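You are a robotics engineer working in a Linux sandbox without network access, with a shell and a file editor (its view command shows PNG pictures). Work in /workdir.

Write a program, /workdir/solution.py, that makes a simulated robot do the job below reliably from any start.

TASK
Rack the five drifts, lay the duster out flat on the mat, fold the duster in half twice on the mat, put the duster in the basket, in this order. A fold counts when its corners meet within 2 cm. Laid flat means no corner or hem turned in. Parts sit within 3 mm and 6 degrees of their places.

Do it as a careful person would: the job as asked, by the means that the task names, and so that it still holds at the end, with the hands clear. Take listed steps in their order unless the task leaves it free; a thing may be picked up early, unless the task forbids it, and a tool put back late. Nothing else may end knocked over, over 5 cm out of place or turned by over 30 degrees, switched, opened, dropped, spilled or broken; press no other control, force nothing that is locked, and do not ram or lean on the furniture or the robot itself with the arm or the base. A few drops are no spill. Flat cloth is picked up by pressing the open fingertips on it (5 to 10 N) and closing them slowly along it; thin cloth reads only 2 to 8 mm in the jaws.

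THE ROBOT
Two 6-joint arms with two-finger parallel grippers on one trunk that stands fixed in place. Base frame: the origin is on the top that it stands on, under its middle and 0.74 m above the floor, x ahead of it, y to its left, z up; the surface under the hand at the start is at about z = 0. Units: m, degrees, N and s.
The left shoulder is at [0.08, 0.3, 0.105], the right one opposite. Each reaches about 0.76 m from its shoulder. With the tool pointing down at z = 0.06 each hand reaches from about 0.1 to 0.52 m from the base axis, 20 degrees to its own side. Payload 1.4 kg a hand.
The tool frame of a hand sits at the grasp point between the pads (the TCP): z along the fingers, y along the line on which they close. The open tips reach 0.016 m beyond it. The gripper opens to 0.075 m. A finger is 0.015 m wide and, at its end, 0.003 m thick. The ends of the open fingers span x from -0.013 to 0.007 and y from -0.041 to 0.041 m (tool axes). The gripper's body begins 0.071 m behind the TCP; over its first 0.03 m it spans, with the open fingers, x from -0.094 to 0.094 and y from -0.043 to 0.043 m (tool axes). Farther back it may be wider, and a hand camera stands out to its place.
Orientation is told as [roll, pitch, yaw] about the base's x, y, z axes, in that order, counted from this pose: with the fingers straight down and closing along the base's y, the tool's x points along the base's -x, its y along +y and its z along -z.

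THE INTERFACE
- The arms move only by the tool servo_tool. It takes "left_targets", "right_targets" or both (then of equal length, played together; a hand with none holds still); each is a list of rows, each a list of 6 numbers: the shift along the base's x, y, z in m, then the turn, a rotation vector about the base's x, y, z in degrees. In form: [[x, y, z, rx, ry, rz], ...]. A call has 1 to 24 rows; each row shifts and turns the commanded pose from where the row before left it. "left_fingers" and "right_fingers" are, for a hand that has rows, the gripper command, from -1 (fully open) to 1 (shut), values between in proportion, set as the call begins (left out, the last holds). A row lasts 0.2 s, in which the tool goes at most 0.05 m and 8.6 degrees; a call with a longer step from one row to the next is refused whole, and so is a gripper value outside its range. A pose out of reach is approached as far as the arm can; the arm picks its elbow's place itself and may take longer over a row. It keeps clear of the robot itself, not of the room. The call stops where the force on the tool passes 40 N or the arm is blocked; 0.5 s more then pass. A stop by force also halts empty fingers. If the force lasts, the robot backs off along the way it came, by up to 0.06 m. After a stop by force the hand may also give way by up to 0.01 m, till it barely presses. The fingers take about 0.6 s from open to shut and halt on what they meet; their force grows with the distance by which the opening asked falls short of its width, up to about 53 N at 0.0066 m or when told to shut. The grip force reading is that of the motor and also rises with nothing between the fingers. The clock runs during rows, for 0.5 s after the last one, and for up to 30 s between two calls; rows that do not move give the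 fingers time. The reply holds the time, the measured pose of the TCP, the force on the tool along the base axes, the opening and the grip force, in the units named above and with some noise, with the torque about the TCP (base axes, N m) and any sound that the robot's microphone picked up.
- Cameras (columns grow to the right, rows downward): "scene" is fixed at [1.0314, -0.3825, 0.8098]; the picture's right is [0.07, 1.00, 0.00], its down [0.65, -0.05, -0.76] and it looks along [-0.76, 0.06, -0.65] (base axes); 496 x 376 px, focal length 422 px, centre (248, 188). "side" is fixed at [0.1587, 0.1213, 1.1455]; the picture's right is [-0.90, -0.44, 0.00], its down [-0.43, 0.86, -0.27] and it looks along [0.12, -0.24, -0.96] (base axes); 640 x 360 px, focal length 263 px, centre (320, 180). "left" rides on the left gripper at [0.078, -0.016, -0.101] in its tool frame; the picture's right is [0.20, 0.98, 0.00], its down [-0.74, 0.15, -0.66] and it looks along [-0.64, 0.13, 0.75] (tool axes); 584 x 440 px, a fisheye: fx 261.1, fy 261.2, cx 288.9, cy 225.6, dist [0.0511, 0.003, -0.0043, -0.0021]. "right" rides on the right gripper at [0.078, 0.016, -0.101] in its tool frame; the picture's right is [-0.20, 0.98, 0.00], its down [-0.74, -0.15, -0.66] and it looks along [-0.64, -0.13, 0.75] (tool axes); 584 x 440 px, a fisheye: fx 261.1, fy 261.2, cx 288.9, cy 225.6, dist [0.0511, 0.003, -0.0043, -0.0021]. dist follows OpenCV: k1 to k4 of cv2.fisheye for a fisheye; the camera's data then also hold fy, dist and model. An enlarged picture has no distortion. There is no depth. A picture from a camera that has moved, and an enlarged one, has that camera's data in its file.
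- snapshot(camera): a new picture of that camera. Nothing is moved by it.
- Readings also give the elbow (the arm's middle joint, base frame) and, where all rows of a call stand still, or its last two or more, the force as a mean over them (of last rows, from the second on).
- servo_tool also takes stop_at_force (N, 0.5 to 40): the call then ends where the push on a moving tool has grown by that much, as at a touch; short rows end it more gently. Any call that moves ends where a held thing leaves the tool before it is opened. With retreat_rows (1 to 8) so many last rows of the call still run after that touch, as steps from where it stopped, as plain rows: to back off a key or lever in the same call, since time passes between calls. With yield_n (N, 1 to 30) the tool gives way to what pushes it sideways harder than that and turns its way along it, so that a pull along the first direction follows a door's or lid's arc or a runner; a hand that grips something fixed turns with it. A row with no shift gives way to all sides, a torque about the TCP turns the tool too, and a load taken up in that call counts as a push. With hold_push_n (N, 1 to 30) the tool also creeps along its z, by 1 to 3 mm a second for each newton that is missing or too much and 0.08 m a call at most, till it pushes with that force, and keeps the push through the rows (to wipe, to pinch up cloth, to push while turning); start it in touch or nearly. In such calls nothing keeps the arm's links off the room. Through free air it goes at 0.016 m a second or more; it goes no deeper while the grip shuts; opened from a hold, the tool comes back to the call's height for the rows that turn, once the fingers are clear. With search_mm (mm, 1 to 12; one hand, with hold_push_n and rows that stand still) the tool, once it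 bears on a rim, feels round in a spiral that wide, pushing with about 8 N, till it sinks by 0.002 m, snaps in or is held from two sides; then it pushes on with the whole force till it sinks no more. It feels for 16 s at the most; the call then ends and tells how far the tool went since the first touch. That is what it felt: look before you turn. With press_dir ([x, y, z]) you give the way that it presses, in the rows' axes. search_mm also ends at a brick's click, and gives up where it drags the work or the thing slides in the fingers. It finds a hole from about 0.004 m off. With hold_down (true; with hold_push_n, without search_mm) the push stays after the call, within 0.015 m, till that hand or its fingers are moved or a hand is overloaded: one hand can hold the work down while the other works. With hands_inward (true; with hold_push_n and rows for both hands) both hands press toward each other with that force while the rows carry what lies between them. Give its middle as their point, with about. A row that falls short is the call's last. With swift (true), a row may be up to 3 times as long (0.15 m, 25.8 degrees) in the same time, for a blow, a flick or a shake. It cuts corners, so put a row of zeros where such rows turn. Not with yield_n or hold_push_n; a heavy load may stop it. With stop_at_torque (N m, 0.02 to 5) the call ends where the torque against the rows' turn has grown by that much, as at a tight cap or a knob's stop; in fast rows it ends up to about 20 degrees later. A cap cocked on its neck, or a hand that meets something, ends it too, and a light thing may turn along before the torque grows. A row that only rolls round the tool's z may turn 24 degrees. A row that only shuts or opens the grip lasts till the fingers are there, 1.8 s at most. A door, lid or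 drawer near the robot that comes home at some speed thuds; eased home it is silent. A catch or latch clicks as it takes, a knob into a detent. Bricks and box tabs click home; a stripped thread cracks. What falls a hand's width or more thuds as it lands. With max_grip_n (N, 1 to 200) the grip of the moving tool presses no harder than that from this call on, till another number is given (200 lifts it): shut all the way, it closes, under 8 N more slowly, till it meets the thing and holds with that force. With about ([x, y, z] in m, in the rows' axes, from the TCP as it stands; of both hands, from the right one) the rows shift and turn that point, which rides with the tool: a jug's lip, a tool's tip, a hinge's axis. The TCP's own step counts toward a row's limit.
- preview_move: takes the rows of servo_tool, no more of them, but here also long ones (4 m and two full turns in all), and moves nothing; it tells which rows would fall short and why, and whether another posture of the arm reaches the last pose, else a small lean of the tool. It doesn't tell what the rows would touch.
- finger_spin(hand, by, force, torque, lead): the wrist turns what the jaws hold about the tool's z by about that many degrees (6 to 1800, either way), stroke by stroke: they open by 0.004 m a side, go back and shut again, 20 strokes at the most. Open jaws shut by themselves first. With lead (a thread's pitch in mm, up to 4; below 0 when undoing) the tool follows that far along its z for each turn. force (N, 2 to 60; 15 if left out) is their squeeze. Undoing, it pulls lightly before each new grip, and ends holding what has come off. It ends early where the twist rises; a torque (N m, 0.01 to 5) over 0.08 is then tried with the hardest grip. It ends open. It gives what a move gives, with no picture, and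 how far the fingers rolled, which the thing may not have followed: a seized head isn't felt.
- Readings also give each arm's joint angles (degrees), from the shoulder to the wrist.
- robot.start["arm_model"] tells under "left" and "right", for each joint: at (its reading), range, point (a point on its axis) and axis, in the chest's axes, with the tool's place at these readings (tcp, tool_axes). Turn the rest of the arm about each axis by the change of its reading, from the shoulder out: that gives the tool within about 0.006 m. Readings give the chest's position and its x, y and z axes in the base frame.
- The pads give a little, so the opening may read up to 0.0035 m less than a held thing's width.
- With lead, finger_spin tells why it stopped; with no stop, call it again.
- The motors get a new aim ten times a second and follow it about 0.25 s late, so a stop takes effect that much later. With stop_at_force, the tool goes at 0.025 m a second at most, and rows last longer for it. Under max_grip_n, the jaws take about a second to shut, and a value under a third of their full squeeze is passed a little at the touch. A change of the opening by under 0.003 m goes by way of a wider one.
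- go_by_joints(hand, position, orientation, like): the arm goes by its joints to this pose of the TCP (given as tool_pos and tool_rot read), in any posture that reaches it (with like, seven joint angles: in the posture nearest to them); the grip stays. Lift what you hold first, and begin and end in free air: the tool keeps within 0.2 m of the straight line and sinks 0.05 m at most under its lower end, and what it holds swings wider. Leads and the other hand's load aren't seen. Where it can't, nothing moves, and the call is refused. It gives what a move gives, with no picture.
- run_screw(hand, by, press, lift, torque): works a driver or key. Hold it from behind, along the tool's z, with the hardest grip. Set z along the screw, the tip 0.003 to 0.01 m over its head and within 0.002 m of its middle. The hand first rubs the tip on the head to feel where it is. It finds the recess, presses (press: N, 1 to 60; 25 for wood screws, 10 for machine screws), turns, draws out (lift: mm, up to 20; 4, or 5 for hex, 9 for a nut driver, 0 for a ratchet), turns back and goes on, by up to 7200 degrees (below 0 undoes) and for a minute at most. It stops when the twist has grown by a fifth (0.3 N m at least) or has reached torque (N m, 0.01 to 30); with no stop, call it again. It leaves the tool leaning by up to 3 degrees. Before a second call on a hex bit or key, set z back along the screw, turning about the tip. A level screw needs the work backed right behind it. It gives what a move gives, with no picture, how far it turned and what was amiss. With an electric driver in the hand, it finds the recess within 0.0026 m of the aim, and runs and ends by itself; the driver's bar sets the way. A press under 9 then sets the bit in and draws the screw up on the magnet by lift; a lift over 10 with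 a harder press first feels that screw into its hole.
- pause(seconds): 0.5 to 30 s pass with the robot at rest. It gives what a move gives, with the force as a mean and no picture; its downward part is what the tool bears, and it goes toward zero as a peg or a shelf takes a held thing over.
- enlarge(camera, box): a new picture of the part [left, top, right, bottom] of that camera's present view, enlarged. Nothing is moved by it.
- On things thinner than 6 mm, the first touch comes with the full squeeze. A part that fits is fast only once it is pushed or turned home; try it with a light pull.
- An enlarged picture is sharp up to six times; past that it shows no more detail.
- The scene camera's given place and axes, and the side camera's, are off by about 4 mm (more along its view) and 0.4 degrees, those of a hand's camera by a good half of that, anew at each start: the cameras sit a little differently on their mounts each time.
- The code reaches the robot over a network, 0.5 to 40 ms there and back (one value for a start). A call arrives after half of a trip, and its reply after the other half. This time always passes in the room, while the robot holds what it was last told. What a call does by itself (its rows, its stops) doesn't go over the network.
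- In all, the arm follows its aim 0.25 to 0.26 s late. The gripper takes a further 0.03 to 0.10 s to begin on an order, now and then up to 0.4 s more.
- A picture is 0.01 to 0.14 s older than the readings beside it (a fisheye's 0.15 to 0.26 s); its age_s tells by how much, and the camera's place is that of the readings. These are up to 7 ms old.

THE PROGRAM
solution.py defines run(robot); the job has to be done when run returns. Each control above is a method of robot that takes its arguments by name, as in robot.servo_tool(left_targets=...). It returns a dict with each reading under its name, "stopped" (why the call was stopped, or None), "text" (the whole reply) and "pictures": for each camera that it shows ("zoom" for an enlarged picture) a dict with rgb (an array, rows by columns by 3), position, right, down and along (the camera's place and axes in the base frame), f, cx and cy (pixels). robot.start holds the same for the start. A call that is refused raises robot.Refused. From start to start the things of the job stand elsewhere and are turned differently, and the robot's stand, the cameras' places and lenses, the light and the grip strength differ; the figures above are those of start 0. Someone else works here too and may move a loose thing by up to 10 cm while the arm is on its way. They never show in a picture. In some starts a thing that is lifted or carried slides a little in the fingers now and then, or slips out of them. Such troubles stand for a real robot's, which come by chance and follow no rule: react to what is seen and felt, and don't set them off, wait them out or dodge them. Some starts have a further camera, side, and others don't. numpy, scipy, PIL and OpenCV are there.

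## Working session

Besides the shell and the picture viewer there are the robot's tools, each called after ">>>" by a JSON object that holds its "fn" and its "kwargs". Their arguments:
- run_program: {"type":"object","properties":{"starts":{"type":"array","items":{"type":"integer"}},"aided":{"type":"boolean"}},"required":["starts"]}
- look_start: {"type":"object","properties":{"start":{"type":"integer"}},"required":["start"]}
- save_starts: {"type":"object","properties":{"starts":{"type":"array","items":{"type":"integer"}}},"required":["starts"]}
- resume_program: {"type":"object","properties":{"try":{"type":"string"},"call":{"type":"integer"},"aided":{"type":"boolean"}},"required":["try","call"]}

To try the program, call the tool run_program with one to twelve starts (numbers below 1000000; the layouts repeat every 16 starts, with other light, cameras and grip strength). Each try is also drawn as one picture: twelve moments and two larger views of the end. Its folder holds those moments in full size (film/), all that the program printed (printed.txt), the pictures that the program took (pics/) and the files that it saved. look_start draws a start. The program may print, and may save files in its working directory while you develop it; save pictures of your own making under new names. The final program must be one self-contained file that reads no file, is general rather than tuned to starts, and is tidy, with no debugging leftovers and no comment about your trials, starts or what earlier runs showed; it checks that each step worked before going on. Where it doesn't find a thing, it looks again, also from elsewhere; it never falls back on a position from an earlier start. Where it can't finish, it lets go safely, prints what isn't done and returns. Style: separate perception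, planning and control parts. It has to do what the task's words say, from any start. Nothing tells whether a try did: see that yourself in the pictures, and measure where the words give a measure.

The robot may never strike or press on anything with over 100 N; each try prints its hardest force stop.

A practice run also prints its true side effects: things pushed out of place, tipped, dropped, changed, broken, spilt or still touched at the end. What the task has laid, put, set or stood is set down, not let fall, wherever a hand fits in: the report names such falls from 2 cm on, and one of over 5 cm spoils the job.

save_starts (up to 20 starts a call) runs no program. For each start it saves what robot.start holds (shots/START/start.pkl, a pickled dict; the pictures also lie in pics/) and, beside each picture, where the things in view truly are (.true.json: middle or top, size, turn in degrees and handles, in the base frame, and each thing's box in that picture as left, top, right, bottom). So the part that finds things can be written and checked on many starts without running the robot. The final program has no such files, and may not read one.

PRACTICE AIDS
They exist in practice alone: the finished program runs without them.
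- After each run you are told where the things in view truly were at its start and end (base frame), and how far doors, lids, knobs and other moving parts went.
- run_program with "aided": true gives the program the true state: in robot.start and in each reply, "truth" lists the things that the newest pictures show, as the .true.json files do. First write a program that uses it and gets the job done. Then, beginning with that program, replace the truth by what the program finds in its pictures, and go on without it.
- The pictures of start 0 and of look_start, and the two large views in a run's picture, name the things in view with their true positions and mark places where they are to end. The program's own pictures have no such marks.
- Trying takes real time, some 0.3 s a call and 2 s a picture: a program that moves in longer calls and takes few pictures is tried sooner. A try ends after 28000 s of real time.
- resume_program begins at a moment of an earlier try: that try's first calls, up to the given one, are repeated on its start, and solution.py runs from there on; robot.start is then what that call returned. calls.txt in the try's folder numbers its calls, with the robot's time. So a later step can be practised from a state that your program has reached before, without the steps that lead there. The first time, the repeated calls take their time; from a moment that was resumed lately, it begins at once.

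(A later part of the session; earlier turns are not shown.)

```bash
cd /workdir && cat src/82_duster.py src/90_run.py
```

```text
# ======================================================================================
# The job: the duster
# ======================================================================================

PINCH_PUSH = {"hold_push_n": 8, "press_dir": [0, 0, -1]}
STROKE_PUSH = {"hold_push_n": 5, "press_dir": [0, 0, -1]}
CARRY = 0.14
MOST_ATTEMPTS, MOST_MOVES = 8, 24


class Dusting:
    """Lays the duster flat on the mat, folds it twice and puts it in the basket."""

    def __init__(self, rig, mat, rack):
        self.rig, self.mat, self.rack = rig, mat, rack
        self.random = np.random.default_rng(0)
        self.views, self.basket = [], None
        self.holding = set()

    def run(self):
        for _ in range(MOST_ATTEMPTS):
            try:
                self.stow(self.fold_again(self.fold(self.flatten())))
                return
            except Mishap as mishap:
                print(f"The duster: {mishap}.")
                self.free_hands()
        raise GiveUp("the duster would not stay folded")

    # ---------------------------------------------------------------- looking

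    def glance(self, reach=0.25):
        """The duster's outline as the cameras show it from where they are, or None."""
        middle = at_height(self.mat.frame.centre + [0.04, reach - 0.25], 0.0)
        self.views = [self.rig.look_closer(camera, middle, reach) for camera in self.rig.fixed] + list(map(self.rig.look, HANDS))
        return find_duster(self.views, self.mat, self.rack)

    def survey(self):
        """Finds the basket and the duster's outline, with both hands out of the way."""
        rig = self.rig
        for left, right, reach in ((lookout(LEFT, self.mat), lookout(RIGHT, self.mat), 0.25),
                                   (overlooking(LEFT, 20), overlooking(RIGHT, 35), 0.42),
                                   (lookout(LEFT, self.mat), overlooking(RIGHT, -30), 0.42)):
            any(rig.travel({LEFT: left, RIGHT: right}, opening=JAW_SPAN) for _ in range(3))
            outline = self.glance(reach)
            self.basket = find_basket(self.views + list(map(rig.look, rig.fixed)), self.mat)
            if self.basket and outline and outline.tips and (reach > 0.25 or self.mat.beyond(outline.middle) < 0):
                return outline
        raise GiveUp("the duster was not found" if self.basket else "the basket was not found")

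    def check_unmoved(self, outline):
        view = self.rig.look_closer(next(iter(self.rig.fixed)), at_height(outline.middle, 0.0), 0.28)
        need(not has_moved(self.views[0], view, self.mat), "it is not where it was")

    # ---------------------------------------------------------------- handling

    def holds(self, hand):
        return 0.0004 < self.rig.opening(hand) < 0.02

    def hover_over(self, poses, opening):
        need(self.rig.travel({hand: within_reach(hand, pose.moved(0.045 * UP)) for hand, pose in poses.items()}, opening), "the way was blocked")
        for hand in poses:
            self.rig.look(hand)

    def touch_down(self, poses, opening=None):
        self.rig.line(shifted(poses, 0.015 * UP), opening=opening)
        self.rig.settle(shifted(poses, 0.013 * UP), within=0.003, tries=2)
        need(self.rig.line(shifted(poses, -0.004 * UP), speed=CREEP, free=False), "the hand did not get down to it")

    def shut_on_cloth(self, hands):
        """Presses the open fingertips down and shuts them along the cloth."""
        self.rig.hold(hands, rows=5, **PINCH_PUSH)
        self.rig.hold(hands, rows=6, opening=0.0, **PINCH_PUSH)
        self.holding.update(hands)
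        self.lift(hands, 0.025, opening=0.0)

    def lift(self, hands, height, opening=None):
        goals = {hand: self.rig.pose(hand).moved(height * UP) for hand in hands}
        self.rig.line(goals, opening=opening)
        self.rig.settle(goals, within=0.012, tries=2)

    def pinch(self, grips, outline):
        """Takes hold of the cloth; a hand that misses tries once more, a little farther in."""
        self.hover_over({hand: grip.pose for hand, grip in grips.items()}, JAW_SPAN)
        self.check_unmoved(outline)
        for deeper in (0.0, 0.007):
            poses = {hand: grip.pose.moved(at_height(deeper * grip.tip.inward, 0.0)) for hand, grip in grips.items()}
            self.touch_down(poses, {hand: grips[hand].opening + deeper for hand in poses})
            self.shut_on_cloth(poses)
            grips = {hand: grip for hand, grip in grips.items() if not self.holds(hand)}
            if not grips:
                return
        raise Mishap("the fingers missed it")

    def carry(self, *stretches):
        for stations in stretches:
            need(self.rig.line(*stations, speed=CARRY, opening=0.0), "the move was cut short")
            need(all(map(self.holds, self.holding)), "it slipped out of the fingers")

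    def release(self, hands):
        """Opens the fingers just above the cloth and draws them back."""
        rig = self.rig
        poses = {hand: rig.pose(hand) for hand in hands}
        rig.hold(poses, rows=2, opening={hand: min(0.05, 0.016 / (abs(pose.axes[2, 1]) + 1e-3)) for hand, pose in poses.items()})
        back = {hand: pose.moved(0.01 * UP - 0.025 * pose.axes[:, 2]) for hand, pose in poses.items()}
        rig.line(back, shifted(back, 0.03 * UP), speed=2 * CREEP)
        self.holding -= set(poses)

    def free_hands(self):
        """Lowers whatever the hands still hold onto the mat and opens them."""
        rig = self.rig
        self.holding = set(filter(self.holds, self.holding))
        tips = {hand: rig.pose(hand).at(TIP) for hand in self.holding}
        if not tips:
            return
        middle = np.mean(list(tips.values()), axis=0)
        if middle[2] > 0.07:
            for hand in set(HANDS) - self.holding:
                rig.travel({hand: lookout(hand, self.mat)}, opening=JAW_SPAN)
            shift = at_height(flat_place(self.mat) + [0.03, 0.03] - middle[:2], 0.0)
            rig.line({hand: rig.pose(hand).moved(shift) for hand in tips})
        for z, speed in ((0.05, SLOW), (0.025, CREEP)):
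            rig.line({hand: set_lower(hand, rig.pose(hand), z) for hand in tips}, speed=speed)
        self.release(tips)

    def stroke(self, starts, ends):
        """Presses shut fingertips on the cloth and draws it along the mat, each hand from its start to its end."""
        rig, poses = self.rig, pressing(starts)
        self.hover_over(poses, 0.01)
        self.touch_down(poses)
        rig.hold(poses, rows=3, **STROKE_PUSH)
        for overshoot in (0.0, 1.0):
            tips = {hand: rig.pose(hand).at(TIP) for hand in poses}
            aims = pressing({hand: end + overshoot * np.clip(end - tips[hand][:2], -0.03, 0.03) for hand, end in ends.items()})
            rig.line({hand: aim.moved((tips[hand][2] - CLOTH_LEVEL) * UP) for hand, aim in aims.items()},
                     speed=2 * CREEP, free=False, **STROKE_PUSH)
        self.lift(poses, 0.05)

    def gather(self, neck, back):
        """Shuts the right hand round all the corners that lie at a neck, and round those that it holds already.

        To see that none is left, it lifts them and draws them back towards this bearing. Returns the neck that it took.
        """
        rig = self.rig
        for _ in range(3):
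            poses = {RIGHT: at_neck(neck)}
            if RIGHT in self.holding:
                rig.line(shifted(poses, 0.04 * UP), shifted(poses, 0.018 * UP))
                rig.look(RIGHT)
                rig.settle(shifted(poses, 0.015 * UP), within=0.003, tries=2)
            self.touch_down(poses, JAW_SPAN)
            self.shut_on_cloth(poses)
            need(self.holds(RIGHT), "the fingers missed its corners")
            self.carry([shifted(poses, at_height(0.055 * heading(back), 0.06))])
            outline = self.glance()
            if not cloth_left_at(neck, self.views):
                return neck
            neck = need(outline, "it was lost from sight").neck(neck.yaw)
        raise Mishap("a corner would not come along")

    # ---------------------------------------------------------------- the steps

    def next_move(self, outline, last, passed_over):
        """A tip is drawn out, two opposite corners make a triangle, an edge opens it, and the table's rim smooths it."""
        move = None
        if last != "failed":
            if outline.area > (0.6 if last in ("edge", "rim") else 0.8):
                move = laying_over_rim(outline, self.mat) or laying_by_edge(outline, self.mat)
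            move = move or (laying_by_edge if last == "diagonal" else laying_by_diagonal)(outline, self.mat)
        return move or drawing_out(tip_to_draw(outline, passed_over, self.mat, self.basket, self.random), self.mat)

    def draw_back(self):
        """Draws a duster that hangs over the table's rim back to its place on the mat."""
        outline = self.survey()
        left, right = outline.tip_towards(135).point, outline.tip_towards(-135).point
        need(0.22 < length(left - right) < 0.34 and abs(swivel_for(left, right)) < 30, "its near hem is out of shape")
        hem, half = flat_place(self.mat) - [DUSTER_SIDE / 2, 0.0], np.array([0.0, length(left - right) / 2 + 0.003])
        self.stroke(stroke_spots(left, right), stroke_spots(hem + half, hem - half))

    def flatten(self):
        """Moves the duster until it lies flat on the mat. Returns its outline."""
        last, passed_over, failures = None, np.full(2, np.inf), 0
        for _ in range(MOST_MOVES):
            outline = self.survey()
            if is_spread(outline) and self.mat.beyond(outline.rim).max() < 0.015:
                return outline
            move = self.next_move(outline, "failed" if failures > 1 else last, passed_over)
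            try:
                self.pinch(move.grips, outline)
                self.carry(*move.stretches)
                self.release(move.grips)
                last, passed_over = move.kind, self.rig.pose(RIGHT).at(TIP)[:2]
                if move.kind == "rim":
                    self.draw_back()
                failures = 0
            except Mishap as mishap:
                print(f"The duster: {mishap}.")
                self.free_hands()
                passed_over, failures = move.grips[RIGHT].spot, failures + 1
        raise GiveUp("the duster would not lie flat")

    def fold(self, flat):
        """Folds the flat duster in half. The left hand keeps hold of the crease. Returns the outline."""
        move = first_fold(flat, self.mat)
        self.pinch(move.grips, flat)
        self.carry(*move.stretches)
        self.release([RIGHT])
        self.rig.travel({RIGHT: lookout(RIGHT, self.mat)}, opening=JAW_SPAN)
        outline = self.glance()
        need(outline and is_halved(outline), "the first fold is not true")
        return outline

    def fold_again(self, halved):
        """Hangs the halved duster by one end, trails the other one and brings the two together. Returns the outline."""
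        rig, neck = self.rig, halved.neck(45.0)
        aside = {LEFT: making_way(rig.pose(LEFT).at(TIP), at_neck(neck), self.basket)}
        self.carry([aside])
        rig.settle(aside, within=0.004)
        self.hover_over({RIGHT: at_neck(neck)}, JAW_SPAN)
        self.gather(need(self.glance(), "it was lost from sight").neck(45.0), -90.0)
        left, right = (rig.pose(hand).at(TIP)[:2] for hand in HANDS)
        span = length(left - neck.centre) - 0.006
        self.carry(*trailing_end(left, right, span, self.mat))
        neck = need(self.glance(), "it was lost from sight").neck(TRAIL_BEARING + 135)
        self.carry(doubling_back(neck, span))
        self.release([LEFT])
        rig.travel({LEFT: lookout(LEFT, self.mat)}, opening=JAW_SPAN)
        place = {RIGHT: at_neck(self.gather(neck, neck.yaw + 180))}
        self.carry([shifted(place, 0.03 * UP), shifted(place, 0.01 * UP)])
        self.release([RIGHT])
        outline = self.survey()
        need(is_quartered(outline), "the second fold is not true")
        return outline

    def stow(self, quartered):
        """Takes the folded duster by its four corners and lays it in the basket."""
        neck = quartered.neck(TRAIL_BEARING + 135)
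        self.hover_over({RIGHT: at_neck(neck)}, JAW_SPAN)
        neck = self.gather(neck, neck.yaw + 180)
        self.rig.travel({LEFT: overlooking(LEFT, 20)})
        self.carry(stowing(neck, self.basket))
        self.release([RIGHT])
        outline = self.survey()
        need(is_quartered(outline) and self.basket.beyond(outline.rim).max() < 0, "it does not lie folded in the basket")


# ======================================================================================
# The job as a whole
# ======================================================================================


def run(robot):
    rig, steps, undone = Rig(robot), [], ["racking the drifts", "folding the duster and putting it in the basket"]
    try:
        rack = search_for(rig, Rack, FOOT[RIGHT] + [0.18, -0.3], 0.24, (-88, -40, -65))
        steps.append(Racking(rig, rack))
        steps[-1].run()
        undone.pop(0)
        steps.append(Dusting(rig, search_for(rig, Mat, FOOT[RIGHT] + [0.16, 0.05], 0.35, (-47, 0, 30)), rack))
        steps[-1].run()
        print("Done: the drifts are racked and the folded duster lies in the basket.")
    except (GiveUp, Mishap, robot.Refused) as trouble:
        print(f"Not done: {' and '.join(undone)} ({trouble}).")
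        for step in steps[-1:]:
            step.free_hands()
```

```bash
cd /workdir && cat src/10_geometry.py src/60_paths.py
```

```text
"""Racks five bearing drifts, lays a duster flat, folds it twice and puts it in a basket.

The parts of this file, in order: geometry, perception, planning, control and the job itself.
Lengths are in metres and angles in degrees; places are in the robot's base frame.
"""
import copy
import itertools
import re
from dataclasses import dataclass
from typing import NamedTuple

import cv2
import numpy as np
from scipy import ndimage
from scipy.optimize import least_squares
from scipy.spatial.transform import Rotation

# ======================================================================================
# Geometry
# ======================================================================================

LEFT, RIGHT = HANDS = ("left", "right")
OTHER = {LEFT: RIGHT, RIGHT: LEFT}
UP = np.array([0.0, 0.0, 1.0])
FINGERS_DOWN = np.diag([-1.0, 1.0, -1.0])

FOOT = {LEFT: np.array([0.06, 0.3]), RIGHT: np.array([0.06, -0.3])}
MIRROR = {LEFT: -1.0, RIGHT: 1.0}
SHOULDER_OUT, SHOULDER_UP = 0.02, 0.105
UPPER_ARM, FOREARM, WRIST_LINK = 0.264, 0.2523, 0.074
FOREARM_CRANK = np.radians(13.77)
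WRIST_IN_TOOL = np.array([-0.044, 0.0, -0.1663])
JOINT_LOW = np.array([-148.0, -88.0, 33.0, -88.0, 2.0, -118.0])
JOINT_HIGH = np.array([173.0, 118.0, 175.0, 88.0, 178.0, 118.0])
JAW_SPAN = 0.075
TIP = np.array([-0.002, 0.0, 0.016])


def unit(v):
    v = np.asarray(v, float)
    return v / np.maximum(np.linalg.norm(v, axis=-1, keepdims=True), 1e-12)


def length(v):
    return np.linalg.norm(v, axis=-1)


def dot(a, b):
    return np.sum(a * b, axis=-1)


def column(values):
    return np.asarray(values, float)[..., None]


def at_height(xy, z):
    """The point or points xy, put at height z."""
    xy = np.asarray(xy, float)
    return np.stack(np.broadcast_arrays(xy[..., 0], xy[..., 1], z), axis=-1)


def bearing(v):
    return np.degrees(np.arctan2(np.asarray(v)[..., 1], np.asarray(v)[..., 0]))


def heading(angle):
    return np.stack([np.cos(np.radians(angle)), np.sin(np.radians(angle))], axis=-1)


def across(v):
    """The level vector or vectors v, turned a quarter turn to the left."""
    return np.stack([-v[..., 1], v[..., 0]], axis=-1)


def wrap(angle, period=360.0):
    return (angle + period / 2) % period - period / 2


def turn(rotvec):
    """The rotation matrix for a rotation vector, or for each of many."""
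    rotvec = np.asarray(rotvec, float)
    return Rotation.from_rotvec(rotvec.reshape(-1, 3), degrees=True).as_matrix().reshape(rotvec.shape + (3,))


def turn_between(start, end):
    return Rotation.from_matrix(end @ np.swapaxes(start, -1, -2)).as_rotvec(degrees=True)


def leaning(lean, towards):
    """The turn that swings downward fingers by `lean` towards the bearing `towards`."""
    return turn(column(lean) * at_height(-across(heading(towards)), 0.0))


def attitude(yaw, lean=0.0):
    """Tool axes with a level closing line, the fingers leaning towards the bearing `yaw`."""
    return leaning(lean, yaw) @ turn(column(yaw) * UP) @ FINGERS_DOWN


def arm_bearing(hand, point):
    return bearing(np.asarray(point)[..., :2] - FOOT[hand])


class Pose(NamedTuple):
    """A tool's place and its axes as columns; both may be stacks of many."""
    position: np.ndarray
    axes: np.ndarray

    @classmethod
    def placing(cls, local, point, axes):
        """The pose with these axes that puts the point `local` of the tool at `point`."""
        return cls(point - axes @ local, axes)

    @classmethod
    def stacked(cls, poses):
        return cls(*map(np.array, zip(*poses)))

    def item(self, index):
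        return Pose(self.position[index], self.axes[index])

    def at(self, local):
        return self.position + self.axes @ local

    def to_local(self, points):
        return (points - self.position) @ self.axes

    def moved(self, shift):
        return Pose(self.position + shift, self.axes)

    def changed(self, step):
        """The pose after a step: a shift, then a rotation vector."""
        return Pose(self.position + step[..., :3], turn(step[..., 3:]) @ self.axes)

    def step_to(self, other):
        return np.concatenate([other.position - self.position, turn_between(self.axes, other.axes)], axis=-1)


@dataclass
class Frame:
    """A place and a turn on the table."""
    centre: np.ndarray
    yaw: float

    def to_base(self, local):
        local = np.asarray(local, float)
        axis = heading(self.yaw)
        return self.centre + local[..., :1] * axis + local[..., 1:2] * across(axis)

    def to_local(self, points):
        axis = heading(self.yaw)
        return (np.asarray(points)[..., :2] - self.centre) @ np.stack([axis, across(axis)], axis=1)

    def corners(self, size):
        """The corners of a rectangle of this size, anticlockwise."""
        return self.to_base(np.array([[-1, -1], [1, -1], [1, 1], [-1, 1]]) * np.asarray(size) / 2)


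def joint_angles(hand, pose):
    """The six joint angles for a tool pose; the elbow is straight where the arm is too short."""
    wrist, fingers = pose.at(WRIST_IN_TOOL), pose.axes[..., 2]
    out = at_height(unit(wrist[..., :2] - FOOT[hand]), 0.0)
    pitch = np.arctan2(dot(fingers, out), fingers[..., 2]) % (2 * np.pi)
    side = np.arcsin(np.clip(dot(fingers[..., :2], across(out)), -1, 1))
    r = length(wrist[..., :2] - FOOT[hand]) - SHOULDER_OUT - WRIST_LINK * np.sin(pitch)
    h = wrist[..., 2] - SHOULDER_UP - WRIST_LINK * np.cos(pitch)
    bend = np.arccos(np.clip((r * r + h * h - UPPER_ARM ** 2 - FOREARM ** 2) / (2 * UPPER_ARM * FOREARM), -1, 1))
    shoulder = np.arctan2(r, h) - np.arctan2(FOREARM * np.sin(bend), UPPER_ARM + FOREARM * np.cos(bend))
    elbow = bend + FOREARM_CRANK
    unrolled = column(np.cos(pitch)) * out - column(np.sin(pitch)) * UP
    roll = np.arctan2(-dot(unrolled, pose.axes[..., 1]), dot(unrolled, pose.axes[..., 0]))
    sign = MIRROR[hand]
    angles = (sign * np.radians(bearing(out)), shoulder, elbow, pitch - shoulder - elbow,
              np.pi / 2 - sign * side, sign * roll)
    return np.degrees(np.stack(angles, axis=-1))


def arm_shape(hand, angles):
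    """For six joint angles: the shoulder, the elbow and two points of the wrist, and the tool's pose."""
    sign = MIRROR[hand]
    out = at_height(heading(sign * np.asarray(angles)[..., 0]), 0.0)
    _, shoulder, elbow, nod, side, roll = column(np.moveaxis(np.radians(angles), -1, 0))
    pitch, side = shoulder + elbow + nod, sign * (np.pi / 2 - side)
    points = [at_height(FOOT[hand], SHOULDER_UP) + SHOULDER_OUT * out]
    for link, slope in ((UPPER_ARM, shoulder), (FOREARM, shoulder + elbow - FOREARM_CRANK), (WRIST_LINK, pitch)):
        points.append(points[-1] + link * (np.sin(slope) * out + np.cos(slope) * UP))
    z = np.cos(side) * unit(points[3] - points[2]) + np.sin(side) * at_height(across(out), 0.0)
    unrolled = np.cos(pitch) * out - np.sin(pitch) * UP
    x = np.cos(roll) * unrolled + np.sin(sign * roll) * np.cross(z, unrolled)
    return points, Pose.placing(WRIST_IN_TOOL, points[3], np.stack([x, np.cross(z, x), z], axis=-1))


def tool_pose(hand, angles):
    return arm_shape(hand, angles)[1]


def jacobian(hand, angles):
    """The tool's step for a degree of each joint, as columns."""
    return 100 * tool_pose(hand, angles).step_to(tool_pose(hand, angles + 0.01 * np.eye(6))).T


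def joint_room(hand, pose):
    """How far the joint nearest to its end is from it; below zero for a pose out of reach."""
    angles = joint_angles(hand, pose)
    return np.minimum(angles - JOINT_LOW, JOINT_HIGH - angles).min(axis=-1)


HAND_BALLS = np.array([[0.09, 0.0, -0.116, 0.042], [0.03, 0.0, -0.145, 0.02], [-0.044, 0.0, -0.14, 0.04],
                       *([x, y, -0.085, 0.032] for x in (-0.074, -0.02) for y in (-0.03, 0.03)),
                       [-0.03, 0.0, -0.035, 0.03], [0.0, 0.0, 0.0, 0.02]])
ARM_RADIUS, FOOT_RADIUS = 0.037, 0.052
TRUNK_BALLS = np.array([[0.0, 0.0, 0.02, 0.055], *([0.0, 0.0, z, 0.035] for z in np.arange(0.08, 0.6, 0.05))])


def balls_of(hand, pose):
    """Balls (x, y, z, radius) that cover the foot with the upper arm, the forearm with the wrist, and the hand."""
    points = arm_shape(hand, joint_angles(hand, pose))[0]
    points = [np.broadcast_to(at_height(FOOT[hand], 0.02), points[0].shape)] + points
    links = [np.linspace(a, b, count, axis=-2) for a, b, count in zip(points, points[1:], (3, 8, 6, 2))]
    upper, lower = (np.insert(np.concatenate(links[i:i + 2], axis=-2), 3, ARM_RADIUS, axis=-1) for i in (0, 2))
    upper[..., :4, 3] = FOOT_RADIUS
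    gripper = np.stack([np.insert(pose.at(ball[:3]), 3, ball[3], axis=-1) for ball in HAND_BALLS], axis=-2)
    return upper, lower, gripper


def gap_between(balls, others):
    a, b = balls[..., :, None, :], others[..., None, :, :]
    return (length(a[..., :3] - b[..., :3]) - a[..., 3] - b[..., 3]).min(axis=(-1, -2))


def gap_to_body(hand, pose):
    """The room between a hand and its own upper arm, or between the arm and the trunk."""
    upper, lower, gripper = balls_of(hand, pose)
    return np.minimum(gap_between(upper, gripper), gap_between(np.concatenate([lower, gripper], axis=-2), TRUNK_BALLS))


def gap_between_arms(poses):
    """The room between the two arms; the hands, whose corners stick out of their balls, count as closer."""
    left, right = (balls_of(hand, poses[hand]) for hand in HANDS)
    return np.minimum(gap_between(np.concatenate(left, axis=-2), np.concatenate(right, axis=-2)),
                      gap_between(left[2], right[2]) - 0.024)


# ======================================================================================
# Planning: paths
# ======================================================================================

JOINT_SPARE = 7.0
BODY_SPARE, ARM_SPARE, AXIS_SPARE = 0.028, 0.038, 0.07
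SWING_POSES = 12


def hardship(hand, poses):
    """Zero for poses that the arm takes with room to spare; grows with what is missing."""
    return (np.maximum(JOINT_SPARE - joint_room(hand, poses), 0.0)
            + 400 * np.maximum(BODY_SPARE - gap_to_body(hand, poses), 0.0)
            + 200 * np.maximum(AXIS_SPARE - length(poses.at(WRIST_IN_TOOL)[..., :2] - FOOT[hand]), 0.0))


def crowding(poses):
    """Zero where the two arms, at these poses, have room between them; grows with what is missing."""
    return 400 * np.maximum(ARM_SPARE - gap_between_arms(poses), 0.0)


def shifted(poses, shift):
    return {hand: pose.moved(shift) for hand, pose in poses.items()}


def holding_pose(hand, tip, axes):
    """The pose that puts the fingertips at `tip`, as near to the given axes as the arm can take it."""
    lean, towards, twist = box_points(range(0, 90, 6), range(0, 360, 30), range(-90, 91, 15)).T
    options = Pose.placing(TIP, tip, leaning(lean, towards + arm_bearing(hand, tip)) @ turn(column(twist) * UP) @ axes)
    return options.item(np.argmin(30 * hardship(hand, options) + lean + 0.7 * np.abs(twist)))


def within_reach(hand, pose, spare=JOINT_SPARE - 1):
    """The pose with the fingers leant away from the shoulder, no more than the arm needs to get there."""
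    options = Pose.placing(TIP, pose.at(TIP), leaning(np.arange(100.0), arm_bearing(hand, pose.position)) @ pose.axes)
    return options.item(np.argmax(np.minimum(joint_room(hand, options), spare) - 0.02 * np.arange(100)))


def straight(hand, *poses, count=8):
    """Poses along the straight lines from the first pose through the others."""
    return [within_reach(hand, start.changed(share * start.step_to(end)))
            for start, end in zip(poses, poses[1:]) for share in np.arange(1, count + 1) / count]


def steered(paths, resting):
    """The paths with the tools turned about their fingertips, smoothly and no more than is needed for room.

    A hand without a path stays at its pose in `resting`.
    """
    stacks = {hand: Pose.stacked(path) for hand, path in paths.items()}
    count = len(next(iter(paths.values())))

    def turned(x):
        return {hand: Pose.placing(TIP, stack.at(TIP), turn(turns) @ stack.axes)
                for (hand, stack), turns in zip(stacks.items(), x.reshape(count, -1, 3).swapaxes(0, 1))}

    def misfit(x):
        poses, turns = {**resting, **turned(x)}, x.reshape(count, -1)
        lacks = np.stack([crowding(poses), *(hardship(hand, poses[hand]) for hand in paths)], axis=1)
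        return np.hstack([15 * lacks, 0.5 * turns, 2 * np.diff(turns, axis=0, prepend=0)]).ravel()

    x = np.zeros(3 * count * len(paths))
    if misfit(x).max() > 10:
        links = np.kron(np.eye(count) + np.eye(count, k=-1), np.ones((1 + 7 * len(paths), 3 * len(paths))))
        x = least_squares(misfit, x, jac_sparsity=links, x_scale=20.0, ftol=1e-3, max_nfev=25).x
    return {hand: [stack.item(i) for i in range(count)] for hand, stack in turned(x).items()}


def swing(hand, start, end, other):
    """Poses along a curve of the joints from start to end that keeps clear of the body and the other arm.

    `other` is the pose of the other hand. The fingertips stay as high as at the lower end.
    """
    first, last = joint_angles(hand, start), joint_angles(hand, end)
    floor = min(start.at(TIP)[2], end.at(TIP)[2]) - 0.005
    share = column(np.linspace(0, 1, SWING_POSES + 1)[1:-1])
    bows = np.random.default_rng(0).normal(size=(200, 1, 6)) * np.linspace(0, 50, 200)[:, None, None]
    for tried in (bows[:1], bows):
        courses = first + share * (last - first) + 4 * share * (1 - share) * tried
        poses = tool_pose(hand, np.clip(courses, JOINT_LOW + JOINT_SPARE, JOINT_HIGH - JOINT_SPARE))
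        room = np.min([gap_to_body(hand, poses) - BODY_SPARE, poses.at(TIP)[..., 2] - floor,
                       gap_between_arms({hand: poses, OTHER[hand]: other}) - ARM_SPARE], axis=0)
        missing = np.maximum(-room, 0.0).sum(axis=1)
        if missing[0] < 0.005:
            break
    best = np.argmin(3000 * missing + length(tried[:, 0]))
    return [poses.item((best, i)) for i in range(len(share))] + [end]


def swings(starts, goals):
    """Moves, each a path for one hand or both, that take the hands from `starts` to `goals` without meeting."""
    plans = []
    for order in itertools.permutations(goals):
        poses, paths, room = dict(starts), {}, ARM_SPARE
        for hand in order:
            paths[hand] = swing(hand, starts[hand], goals[hand], poses[OTHER[hand]])
            room = min(room, gap_between_arms({**poses, hand: Pose.stacked(paths[hand])}).min())
            poses[hand] = goals[hand]
        if len(paths) == 1 or gap_between_arms({hand: Pose.stacked(paths[hand]) for hand in HANDS}).min() > ARM_SPARE:
            return [paths]
        plans.append((room, [{hand: paths[hand]} for hand in order]))
    return max(plans, key=lambda plan: plan[0])[1]


def timed(courses, speed):
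    """For each hand's course of joint angles, the angles after each row of a move that starts and ends gently."""
    def resampled(course, shares):
        return np.stack([np.interp(shares, np.linspace(0, 1, len(course)), joint) for joint in course.T], axis=1)

    shares = np.linspace(0, 1, 200)
    times = []
    for hand, course in courses.items():
        angles = resampled(course, shares)
        steps = tool_pose(hand, angles[:-1]).step_to(tool_pose(hand, angles[1:]))
        times += [length(steps[:, :3]) / speed, length(steps[:, 3:]) / 40.0, np.abs(np.diff(angles, axis=0)).max(axis=1) / 60.0]
    clock = np.append(0.0, np.cumsum(np.max(times, axis=0) + 1e-6))
    for count in itertools.count(2):
        pace = np.minimum(np.minimum(np.arange(1, count + 1) / 2, np.arange(count, 0, -1) ** 1.5 / 8), 1.0)
        if 0.2 * pace.sum() >= clock[-1]:
            moments = np.interp(np.cumsum(pace) / pace.sum() * clock[-1], clock, shares)
            return {hand: resampled(course, moments) for hand, course in courses.items()}
```

```bash
cd /workdir && cat src/45_duster.py src/70_control.py
```

```text
# ======================================================================================
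# Perception: the duster
# ======================================================================================

DUSTER_SIDE = 0.305
CLOTH_LEVEL = MAT_TOP + 0.002
TIP_RADIUS = 0.035
NECK_WIDTH = 0.06


def is_duster(rgb):
    return (yellowness(rgb) > 0.27) & (greenness(rgb) < 0.02)


def duster_mask(views, places, z, witnesses=1):
    """Where at level z enough views show the duster, and none shows the mat or the table."""
    seen = bare = 0
    for view in views:
        rgb, shown = view.look_up(at_height(places, z))
        seen, bare = seen + (shown & is_duster(rgb)), bare + (shown & ~is_duster(rgb) & (rgb[..., 0] < 150))
    return (seen >= witnesses) & (bare == 0)


class Tip(NamedTuple):
    """A point where the outline sticks out. Cloth covers a quarter of a disc round a right-angled one."""
    point: np.ndarray
    inward: np.ndarray
    cover: float = 0.5
    rim_index: int = 0


class Outline:
    """The duster as seen from above."""

    def __init__(self, chart, mask):
        self.chart, self.mask = chart, mask
        self.cells = chart.places()[mask]
        self.middle = self.cells.mean(axis=0)
        self.area = len(self.cells) * (chart.cell / DUSTER_SIDE) ** 2
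        pixels = max(cv2.findContours(mask.astype(np.uint8), cv2.RETR_EXTERNAL, cv2.CHAIN_APPROX_NONE)[0], key=len)[:, 0]
        self.rim = chart.place(pixels)
        disc = length(Chart.around(np.zeros(2), TIP_RADIUS, chart.cell).places()) < TIP_RADIUS
        cover = read_at(mean_over(mask, disc), pixels) + np.linspace(0, 1e-5, len(pixels))
        sharpest = (cover == ndimage.minimum_filter1d(cover, int(0.07 / chart.cell), mode="wrap")) & (cover < 0.46)
        self.tips = [Tip(self.rim[i], self.inward_at(self.rim[i]), cover[i], i) for i in np.flatnonzero(sharpest)]

    def inward_at(self, point):
        return unit(self.cells[length(self.cells - point) < 1.3 * TIP_RADIUS].mean(axis=0) - point)

    def rim_between(self, first, second):
        """The shorter stretch of the rim from one tip to another."""
        steps = int(wrap(second.rim_index - first.rim_index, len(self.rim)))
        return self.rim.take(first.rim_index + np.sign(steps) * np.arange(abs(steps) + 1), axis=0, mode="wrap")

    def bend_between(self, first, second):
        """How far the rim strays from the straight line between two tips."""
        return np.abs((self.rim_between(first, second) - first.point) @ across(unit(second.point - first.point))).max()

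    def corners(self):
        """Where lines fitted to four sides of the rim meet: near right, far right, far left, near left."""
        centre, size, yaw = cv2.minAreaRect((1000 * self.rim).astype(np.float32))
        normals = heading(wrap(yaw, 90) + np.array([180, 270, 0, 90]))
        reach = self.rim @ normals.T
        side = (reach - np.percentile(reach, 90, axis=0)).argmax(axis=1)
        lines = []
        for index, normal in enumerate(normals):
            along, out = self.rim[side == index] @ across(normal), reach[side == index, index]
            slope, level = least_squares(lambda x: x[0] * along + x[1] - out, [0.0, np.median(out)], loss="soft_l1", f_scale=0.001).x
            lines.append([*(normal - slope * across(normal)), -level])
        crossings = np.cross(lines, np.roll(lines, -1, axis=0))
        return crossings[:, :2] / crossings[:, 2:]

    def sides(self):
        """The width and the length of the smallest rectangle round the outline."""
        return np.sort(cv2.minAreaRect((1000 * self.rim).astype(np.float32))[1]) / 1000

    def tip_towards(self, outward):
        index = np.argmax(self.rim @ heading(outward))
        return min(self.tips, key=lambda tip: abs(wrap(tip.rim_index - index, len(self.rim))))

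    def neck(self, outward):
        """Where the corner that points to this bearing is just narrow enough to lie between the open jaws."""
        corner = Frame(self.rim[np.argmax(self.rim @ heading(outward))], outward)
        cells = corner.to_local(self.cells[length(self.cells - corner.centre) < 0.075])
        for depth in np.arange(0.038, 0.012, -0.002):
            row = cells[np.abs(cells[:, 0] + depth) < 0.002, 1]
            if len(row) and np.ptp(row) < NECK_WIDTH:
                break
        return Frame(corner.to_base([-depth, (row.min(initial=0) + row.max(initial=0)) / 2]), outward)


def cloth_chart(mat):
    return Chart(mat.frame.centre - [0.27, 0.36], mat.frame.centre + [0.27, 0.62], 0.0015)


def find_duster(views, mat, rack):
    """The duster's outline in these views, or None."""
    chart = cloth_chart(mat)
    places = chart.places()
    mask = duster_mask(views, places, CLOTH_LEVEL)
    for z in (0.012, 0.02):
        mask |= duster_mask(views, places, z, witnesses=3)
    mask &= (rack.beyond(places) > 0.012) & (places[..., 0] < mat.table_rim)
    mask = ndimage.binary_opening(ndimage.binary_fill_holes(ndimage.binary_closing(mask, iterations=2)))
    labels, count = ndimage.label(mask)
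    sizes = np.bincount(labels[mask], minlength=1)
    return Outline(chart, labels == sizes.argmax()) if sizes.max() * chart.cell ** 2 > 0.004 else None


def has_moved(before, after, mat):
    """Whether the duster has left one place for another between two views of a fixed camera."""
    places = at_height(cloth_chart(mat).places()[::2, ::2], CLOTH_LEVEL)
    (then, shown_then), (now, shown_now) = before.look_up(places), after.look_up(places)
    change = (shown_then & shown_now) * (1 * is_duster(now) - is_duster(then))
    return all(ndimage.binary_erosion(change == sign).sum() > 25 for sign in (-1, 1))


def cloth_left_at(neck, views):
    """Whether the views show cloth on the mat where this neck was."""
    places = neck.to_base(Chart(np.array([-0.015, -0.025]), np.array([0.01, 0.025]), 0.0015).places())
    return duster_mask(views, places, CLOTH_LEVEL).mean() > 0.3


def is_spread(outline):
    """Whether the outline is a full square with sharp corners and straight hems."""
    corners = [tip for tip in outline.tips if tip.cover < 0.33]
    if len(corners) != 4:
        return False
    points = np.array([tip.point for tip in corners])
    return (length(points - np.roll(points, 1, axis=0)).min() > 0.285 and length(points[:2] - points[2:]).min() > 0.405
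            and max(map(outline.bend_between, corners, corners[1:] + corners[:1])) < 0.015)


def is_halved(outline):
    width, long_side = outline.sides()
    return width < 0.185 and 0.28 < long_side < 0.34 and outline.area > 0.4


def is_quartered(outline):
    return outline.sides()[1] < 0.19 and outline.area > 0.19


# ======================================================================================
# Control
# ======================================================================================

FAST, SLOW, CREEP = 0.2, 0.1, 0.03
TRAVEL_HEIGHT = 0.1
JOINT_LAG = np.array([0.35, 1.15, 1.15, 1.1, 0.8, 0.8])


class Arm:
    """One arm: what it reads, where it truly is, and how far each joint's command leads its reading."""

    def __init__(self, hand, reply):
        self.hand = hand
        self.error = ArmError(hand)
        self.lag = JOINT_LAG.copy()
        self.lead = np.zeros(6)
        self.free = True
        self.take_readings(reply)

    def take_readings(self, reply):
        axes = Rotation.from_euler("xyz", reply[f"{self.hand}_tool_rot"], degrees=True).as_matrix() @ FINGERS_DOWN
        self.read = Pose(np.array(reply[f"{self.hand}_tool_pos"]), axes)
        self.angles = joint_angles(self.hand, self.read)
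        self.opening = reply[f"{self.hand}_grip_width"]

    @property
    def pose(self):
        return self.read.changed(self.error.of_tool(self.read))

    def angles_for(self, pose):
        """What the joints read when the tool truly is at this pose."""
        read = pose
        for _ in range(3):
            read = pose.changed(-self.error.of_tool(read))
        return np.clip(joint_angles(self.hand, within_reach(self.hand, read, 3.0)), JOINT_LOW + 2, JOINT_HIGH - 3)

    def commands_for(self, course):
        """The joint commands, from the present one on, that lead the joints along a course in spite of friction."""
        lead, commands = self.lead, [self.angles + self.lead]
        for angles, change in zip(course, np.diff(course, axis=0, prepend=[self.angles])):
            lead = np.clip(lead + 60 * change * np.abs(change), -self.lag, self.lag)
            commands.append(angles + lead)
        return np.array(commands)

    def note_move(self, reply, command, free):
        """Takes in the reply to a move that ended at this command. Moves through free air show how great the lags are."""
        before, lead_before = self.angles, self.lead
        self.take_readings(reply)
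        self.error.forget_play(np.abs(self.angles - before))
        lead = np.zeros(6) if reply["stopped"] else command - self.angles
        if free and self.free:
            turned_back = (lead * lead_before < -0.2 * self.lag ** 2) & ((self.angles - before) * lead > 0.1 * self.lag)
            self.lag = np.clip(self.lag + 0.4 * turned_back * (np.abs(lead) - self.lag), 0.6 * JOINT_LAG, 1.4 * JOINT_LAG)
        self.lead, self.free = np.clip(lead, -self.lag, self.lag) if free else lead, free


class Rig:
    """The robot, moved in true poses and giving pictures that are tied to the table."""

    def __init__(self, robot):
        self.robot = robot
        self.arms = {hand: Arm(hand, robot.start) for hand in HANDS}
        self.fixed = {name: View(picture) for name, picture in robot.start["pictures"].items() if name not in HANDS}
        self.slab = None

    def pose(self, hand):
        return self.arms[hand].pose

    def poses(self):
        return {hand: self.pose(hand) for hand in HANDS}

    def opening(self, hand):
        return self.arms[hand].opening

    def servo(self, rows, opening, **options):
        """Sends each hand's rows; `opening` is None, one width for all of these hands or a width for each."""
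        for hand in rows:
            options[f"{hand}_targets"] = np.asarray(rows[hand], float).tolist()
            if opening is not None:
                width = opening[hand] if isinstance(opening, dict) else opening
                options[f"{hand}_fingers"] = float(np.clip(1 - 2 * width / JAW_SPAN, -1, 1))
        return self.robot.servo_tool(**options)

    def move(self, paths, speed=FAST, opening=None, free=True, **options):
        """Takes each hand through its poses, to end in free air or in touch. Returns whether the move ran to its end."""
        courses = {hand: np.array([self.arms[hand].angles, *map(self.arms[hand].angles_for, path)])
                   for hand, path in paths.items()}
        commands = {hand: self.arms[hand].commands_for(course) for hand, course in timed(courses, speed).items()}
        commands = in_short_rows(commands)
        for first in range(0, len(next(iter(commands.values()))) - 1, 24):
            part = {hand: angles[first:first + 25] for hand, angles in commands.items()}
            reply = self.servo({hand: rows_along(hand, angles) for hand, angles in part.items()}, opening, **options)
            short = re.search(r"out of reach.*?row (\d+)", reply["text"])
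            for hand, angles in part.items():
                self.arms[hand].note_move(reply, angles[int(short[1]) if short else -1], free and not short)
            if reply["stopped"] or short:
                return False
        return True

    def line(self, *stations, speed=SLOW, **options):
        """Takes the hands straight from station to station, each a pose for every hand that moves."""
        now = self.poses()
        paths = {hand: straight(hand, now[hand], *(station[hand] for station in stations), count=2 + 6 // len(stations))
                 for hand in stations[0]}
        paths = steered(paths, now)
        room = gap_between_arms({**now, **{hand: Pose.stacked(path) for hand, path in paths.items()}}).min()
        return room > min(ARM_SPARE / 3, gap_between_arms(now) - 0.005) and self.move(paths, speed, **options)

    def travel(self, goals, opening=None):
        """Takes the hands to their goals, over all that lies on the table."""
        def raised(poses):
            return {hand: within_reach(hand, pose.moved(max(TRAVEL_HEIGHT - pose.at(TIP)[2], 0.0) * UP))
                    for hand, pose in poses.items()}

        now = self.poses()
        above_now, above_goals = raised({hand: now[hand] for hand in goals}), raised(goals)
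        return all(self.move({hand: straight(hand, now[hand], above_now[hand], count=3) + path
                              + straight(hand, above_goals[hand], goals[hand], count=3)
                              for hand, path in paths.items()}, opening=opening)
                   for paths in swings({**now, **above_now}, above_goals))

    def settle(self, goals, within=0.002, tries=3):
        """Corrects what is left between the hands, in free air, and their goals."""
        for _ in range(tries):
            off = {hand: [goal] for hand, goal in goals.items() if length(goal.at(TIP) - self.pose(hand).at(TIP)) > within}
            if not off:
                break
            self.move(off, CREEP)

    def hold(self, hands, rows=1, opening=None, **options):
        """Keeps the hands' commands as they are for some rows, as for the fingers to move."""
        reply = self.servo({hand: np.zeros((rows, 6)) for hand in hands}, opening, **options)
        for hand in hands:
            self.arms[hand].take_readings(reply)

    def tie_to(self, slab):
        """Has all further pictures tied to this slab, or to none."""
        self.slab = slab
        for arm in self.arms.values():
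            arm.error.loosen()

    def view(self, camera, picture):
        view = View(picture)
        view.hide(TRUNK_PARTS)
        for hand, arm in self.arms.items():
            view.hide(arm_parts(hand, arm.read if hand == camera else arm.pose, arm.opening, hand != camera))
        if camera in HANDS:
            self.arms[camera].error.learn(view, self.arms[camera].read, self.slab)
        elif self.slab:
            tie(view, self.slab, view.position, np.zeros(6), np.diag(np.repeat([0.008, 1.1], 3) ** 2))
        return view

    def look(self, camera):
        return self.view(camera, self.robot.snapshot(camera=camera)["pictures"][camera])

    def look_closer(self, camera, point, radius):
        """An enlarged view of what lies within `radius` of a point."""
        whole = self.look(camera) if camera in HANDS else self.fixed[camera]
        size = np.array(whole.clear.shape[::-1])
        pixels = whole.project(point + at_height(radius * heading(np.arange(0, 360, 30)), 0.0))
        half = min((np.ptp(pixels, axis=0) / size).max(), 1.0) * size / 2
        middle = np.clip((pixels.min(axis=0) + pixels.max(axis=0)) / 2, half, size - half)
        box = np.append(middle - half, middle + half).round().astype(int).tolist()
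        return self.view(camera, self.robot.enlarge(camera=camera, box=box)["pictures"]["zoom"])


def rows_along(hand, angles):
    return tool_pose(hand, angles[:-1]).step_to(tool_pose(hand, angles[1:]))


def in_short_rows(commands):
    """Each hand's joint commands, with more put in wherever a row would be too long for the robot."""
    rows = np.array([rows_along(hand, angles) for hand, angles in commands.items()])
    pieces = 1 + np.maximum(length(rows[..., :3]) / 0.049, length(rows[..., 3:]) / 8.4).max(axis=0).astype(int)
    return {hand: np.vstack([angles[:1], *(np.linspace(a, b, n + 1)[1:] for a, b, n in zip(angles, angles[1:], pieces))])
            for hand, angles in commands.items()}
```

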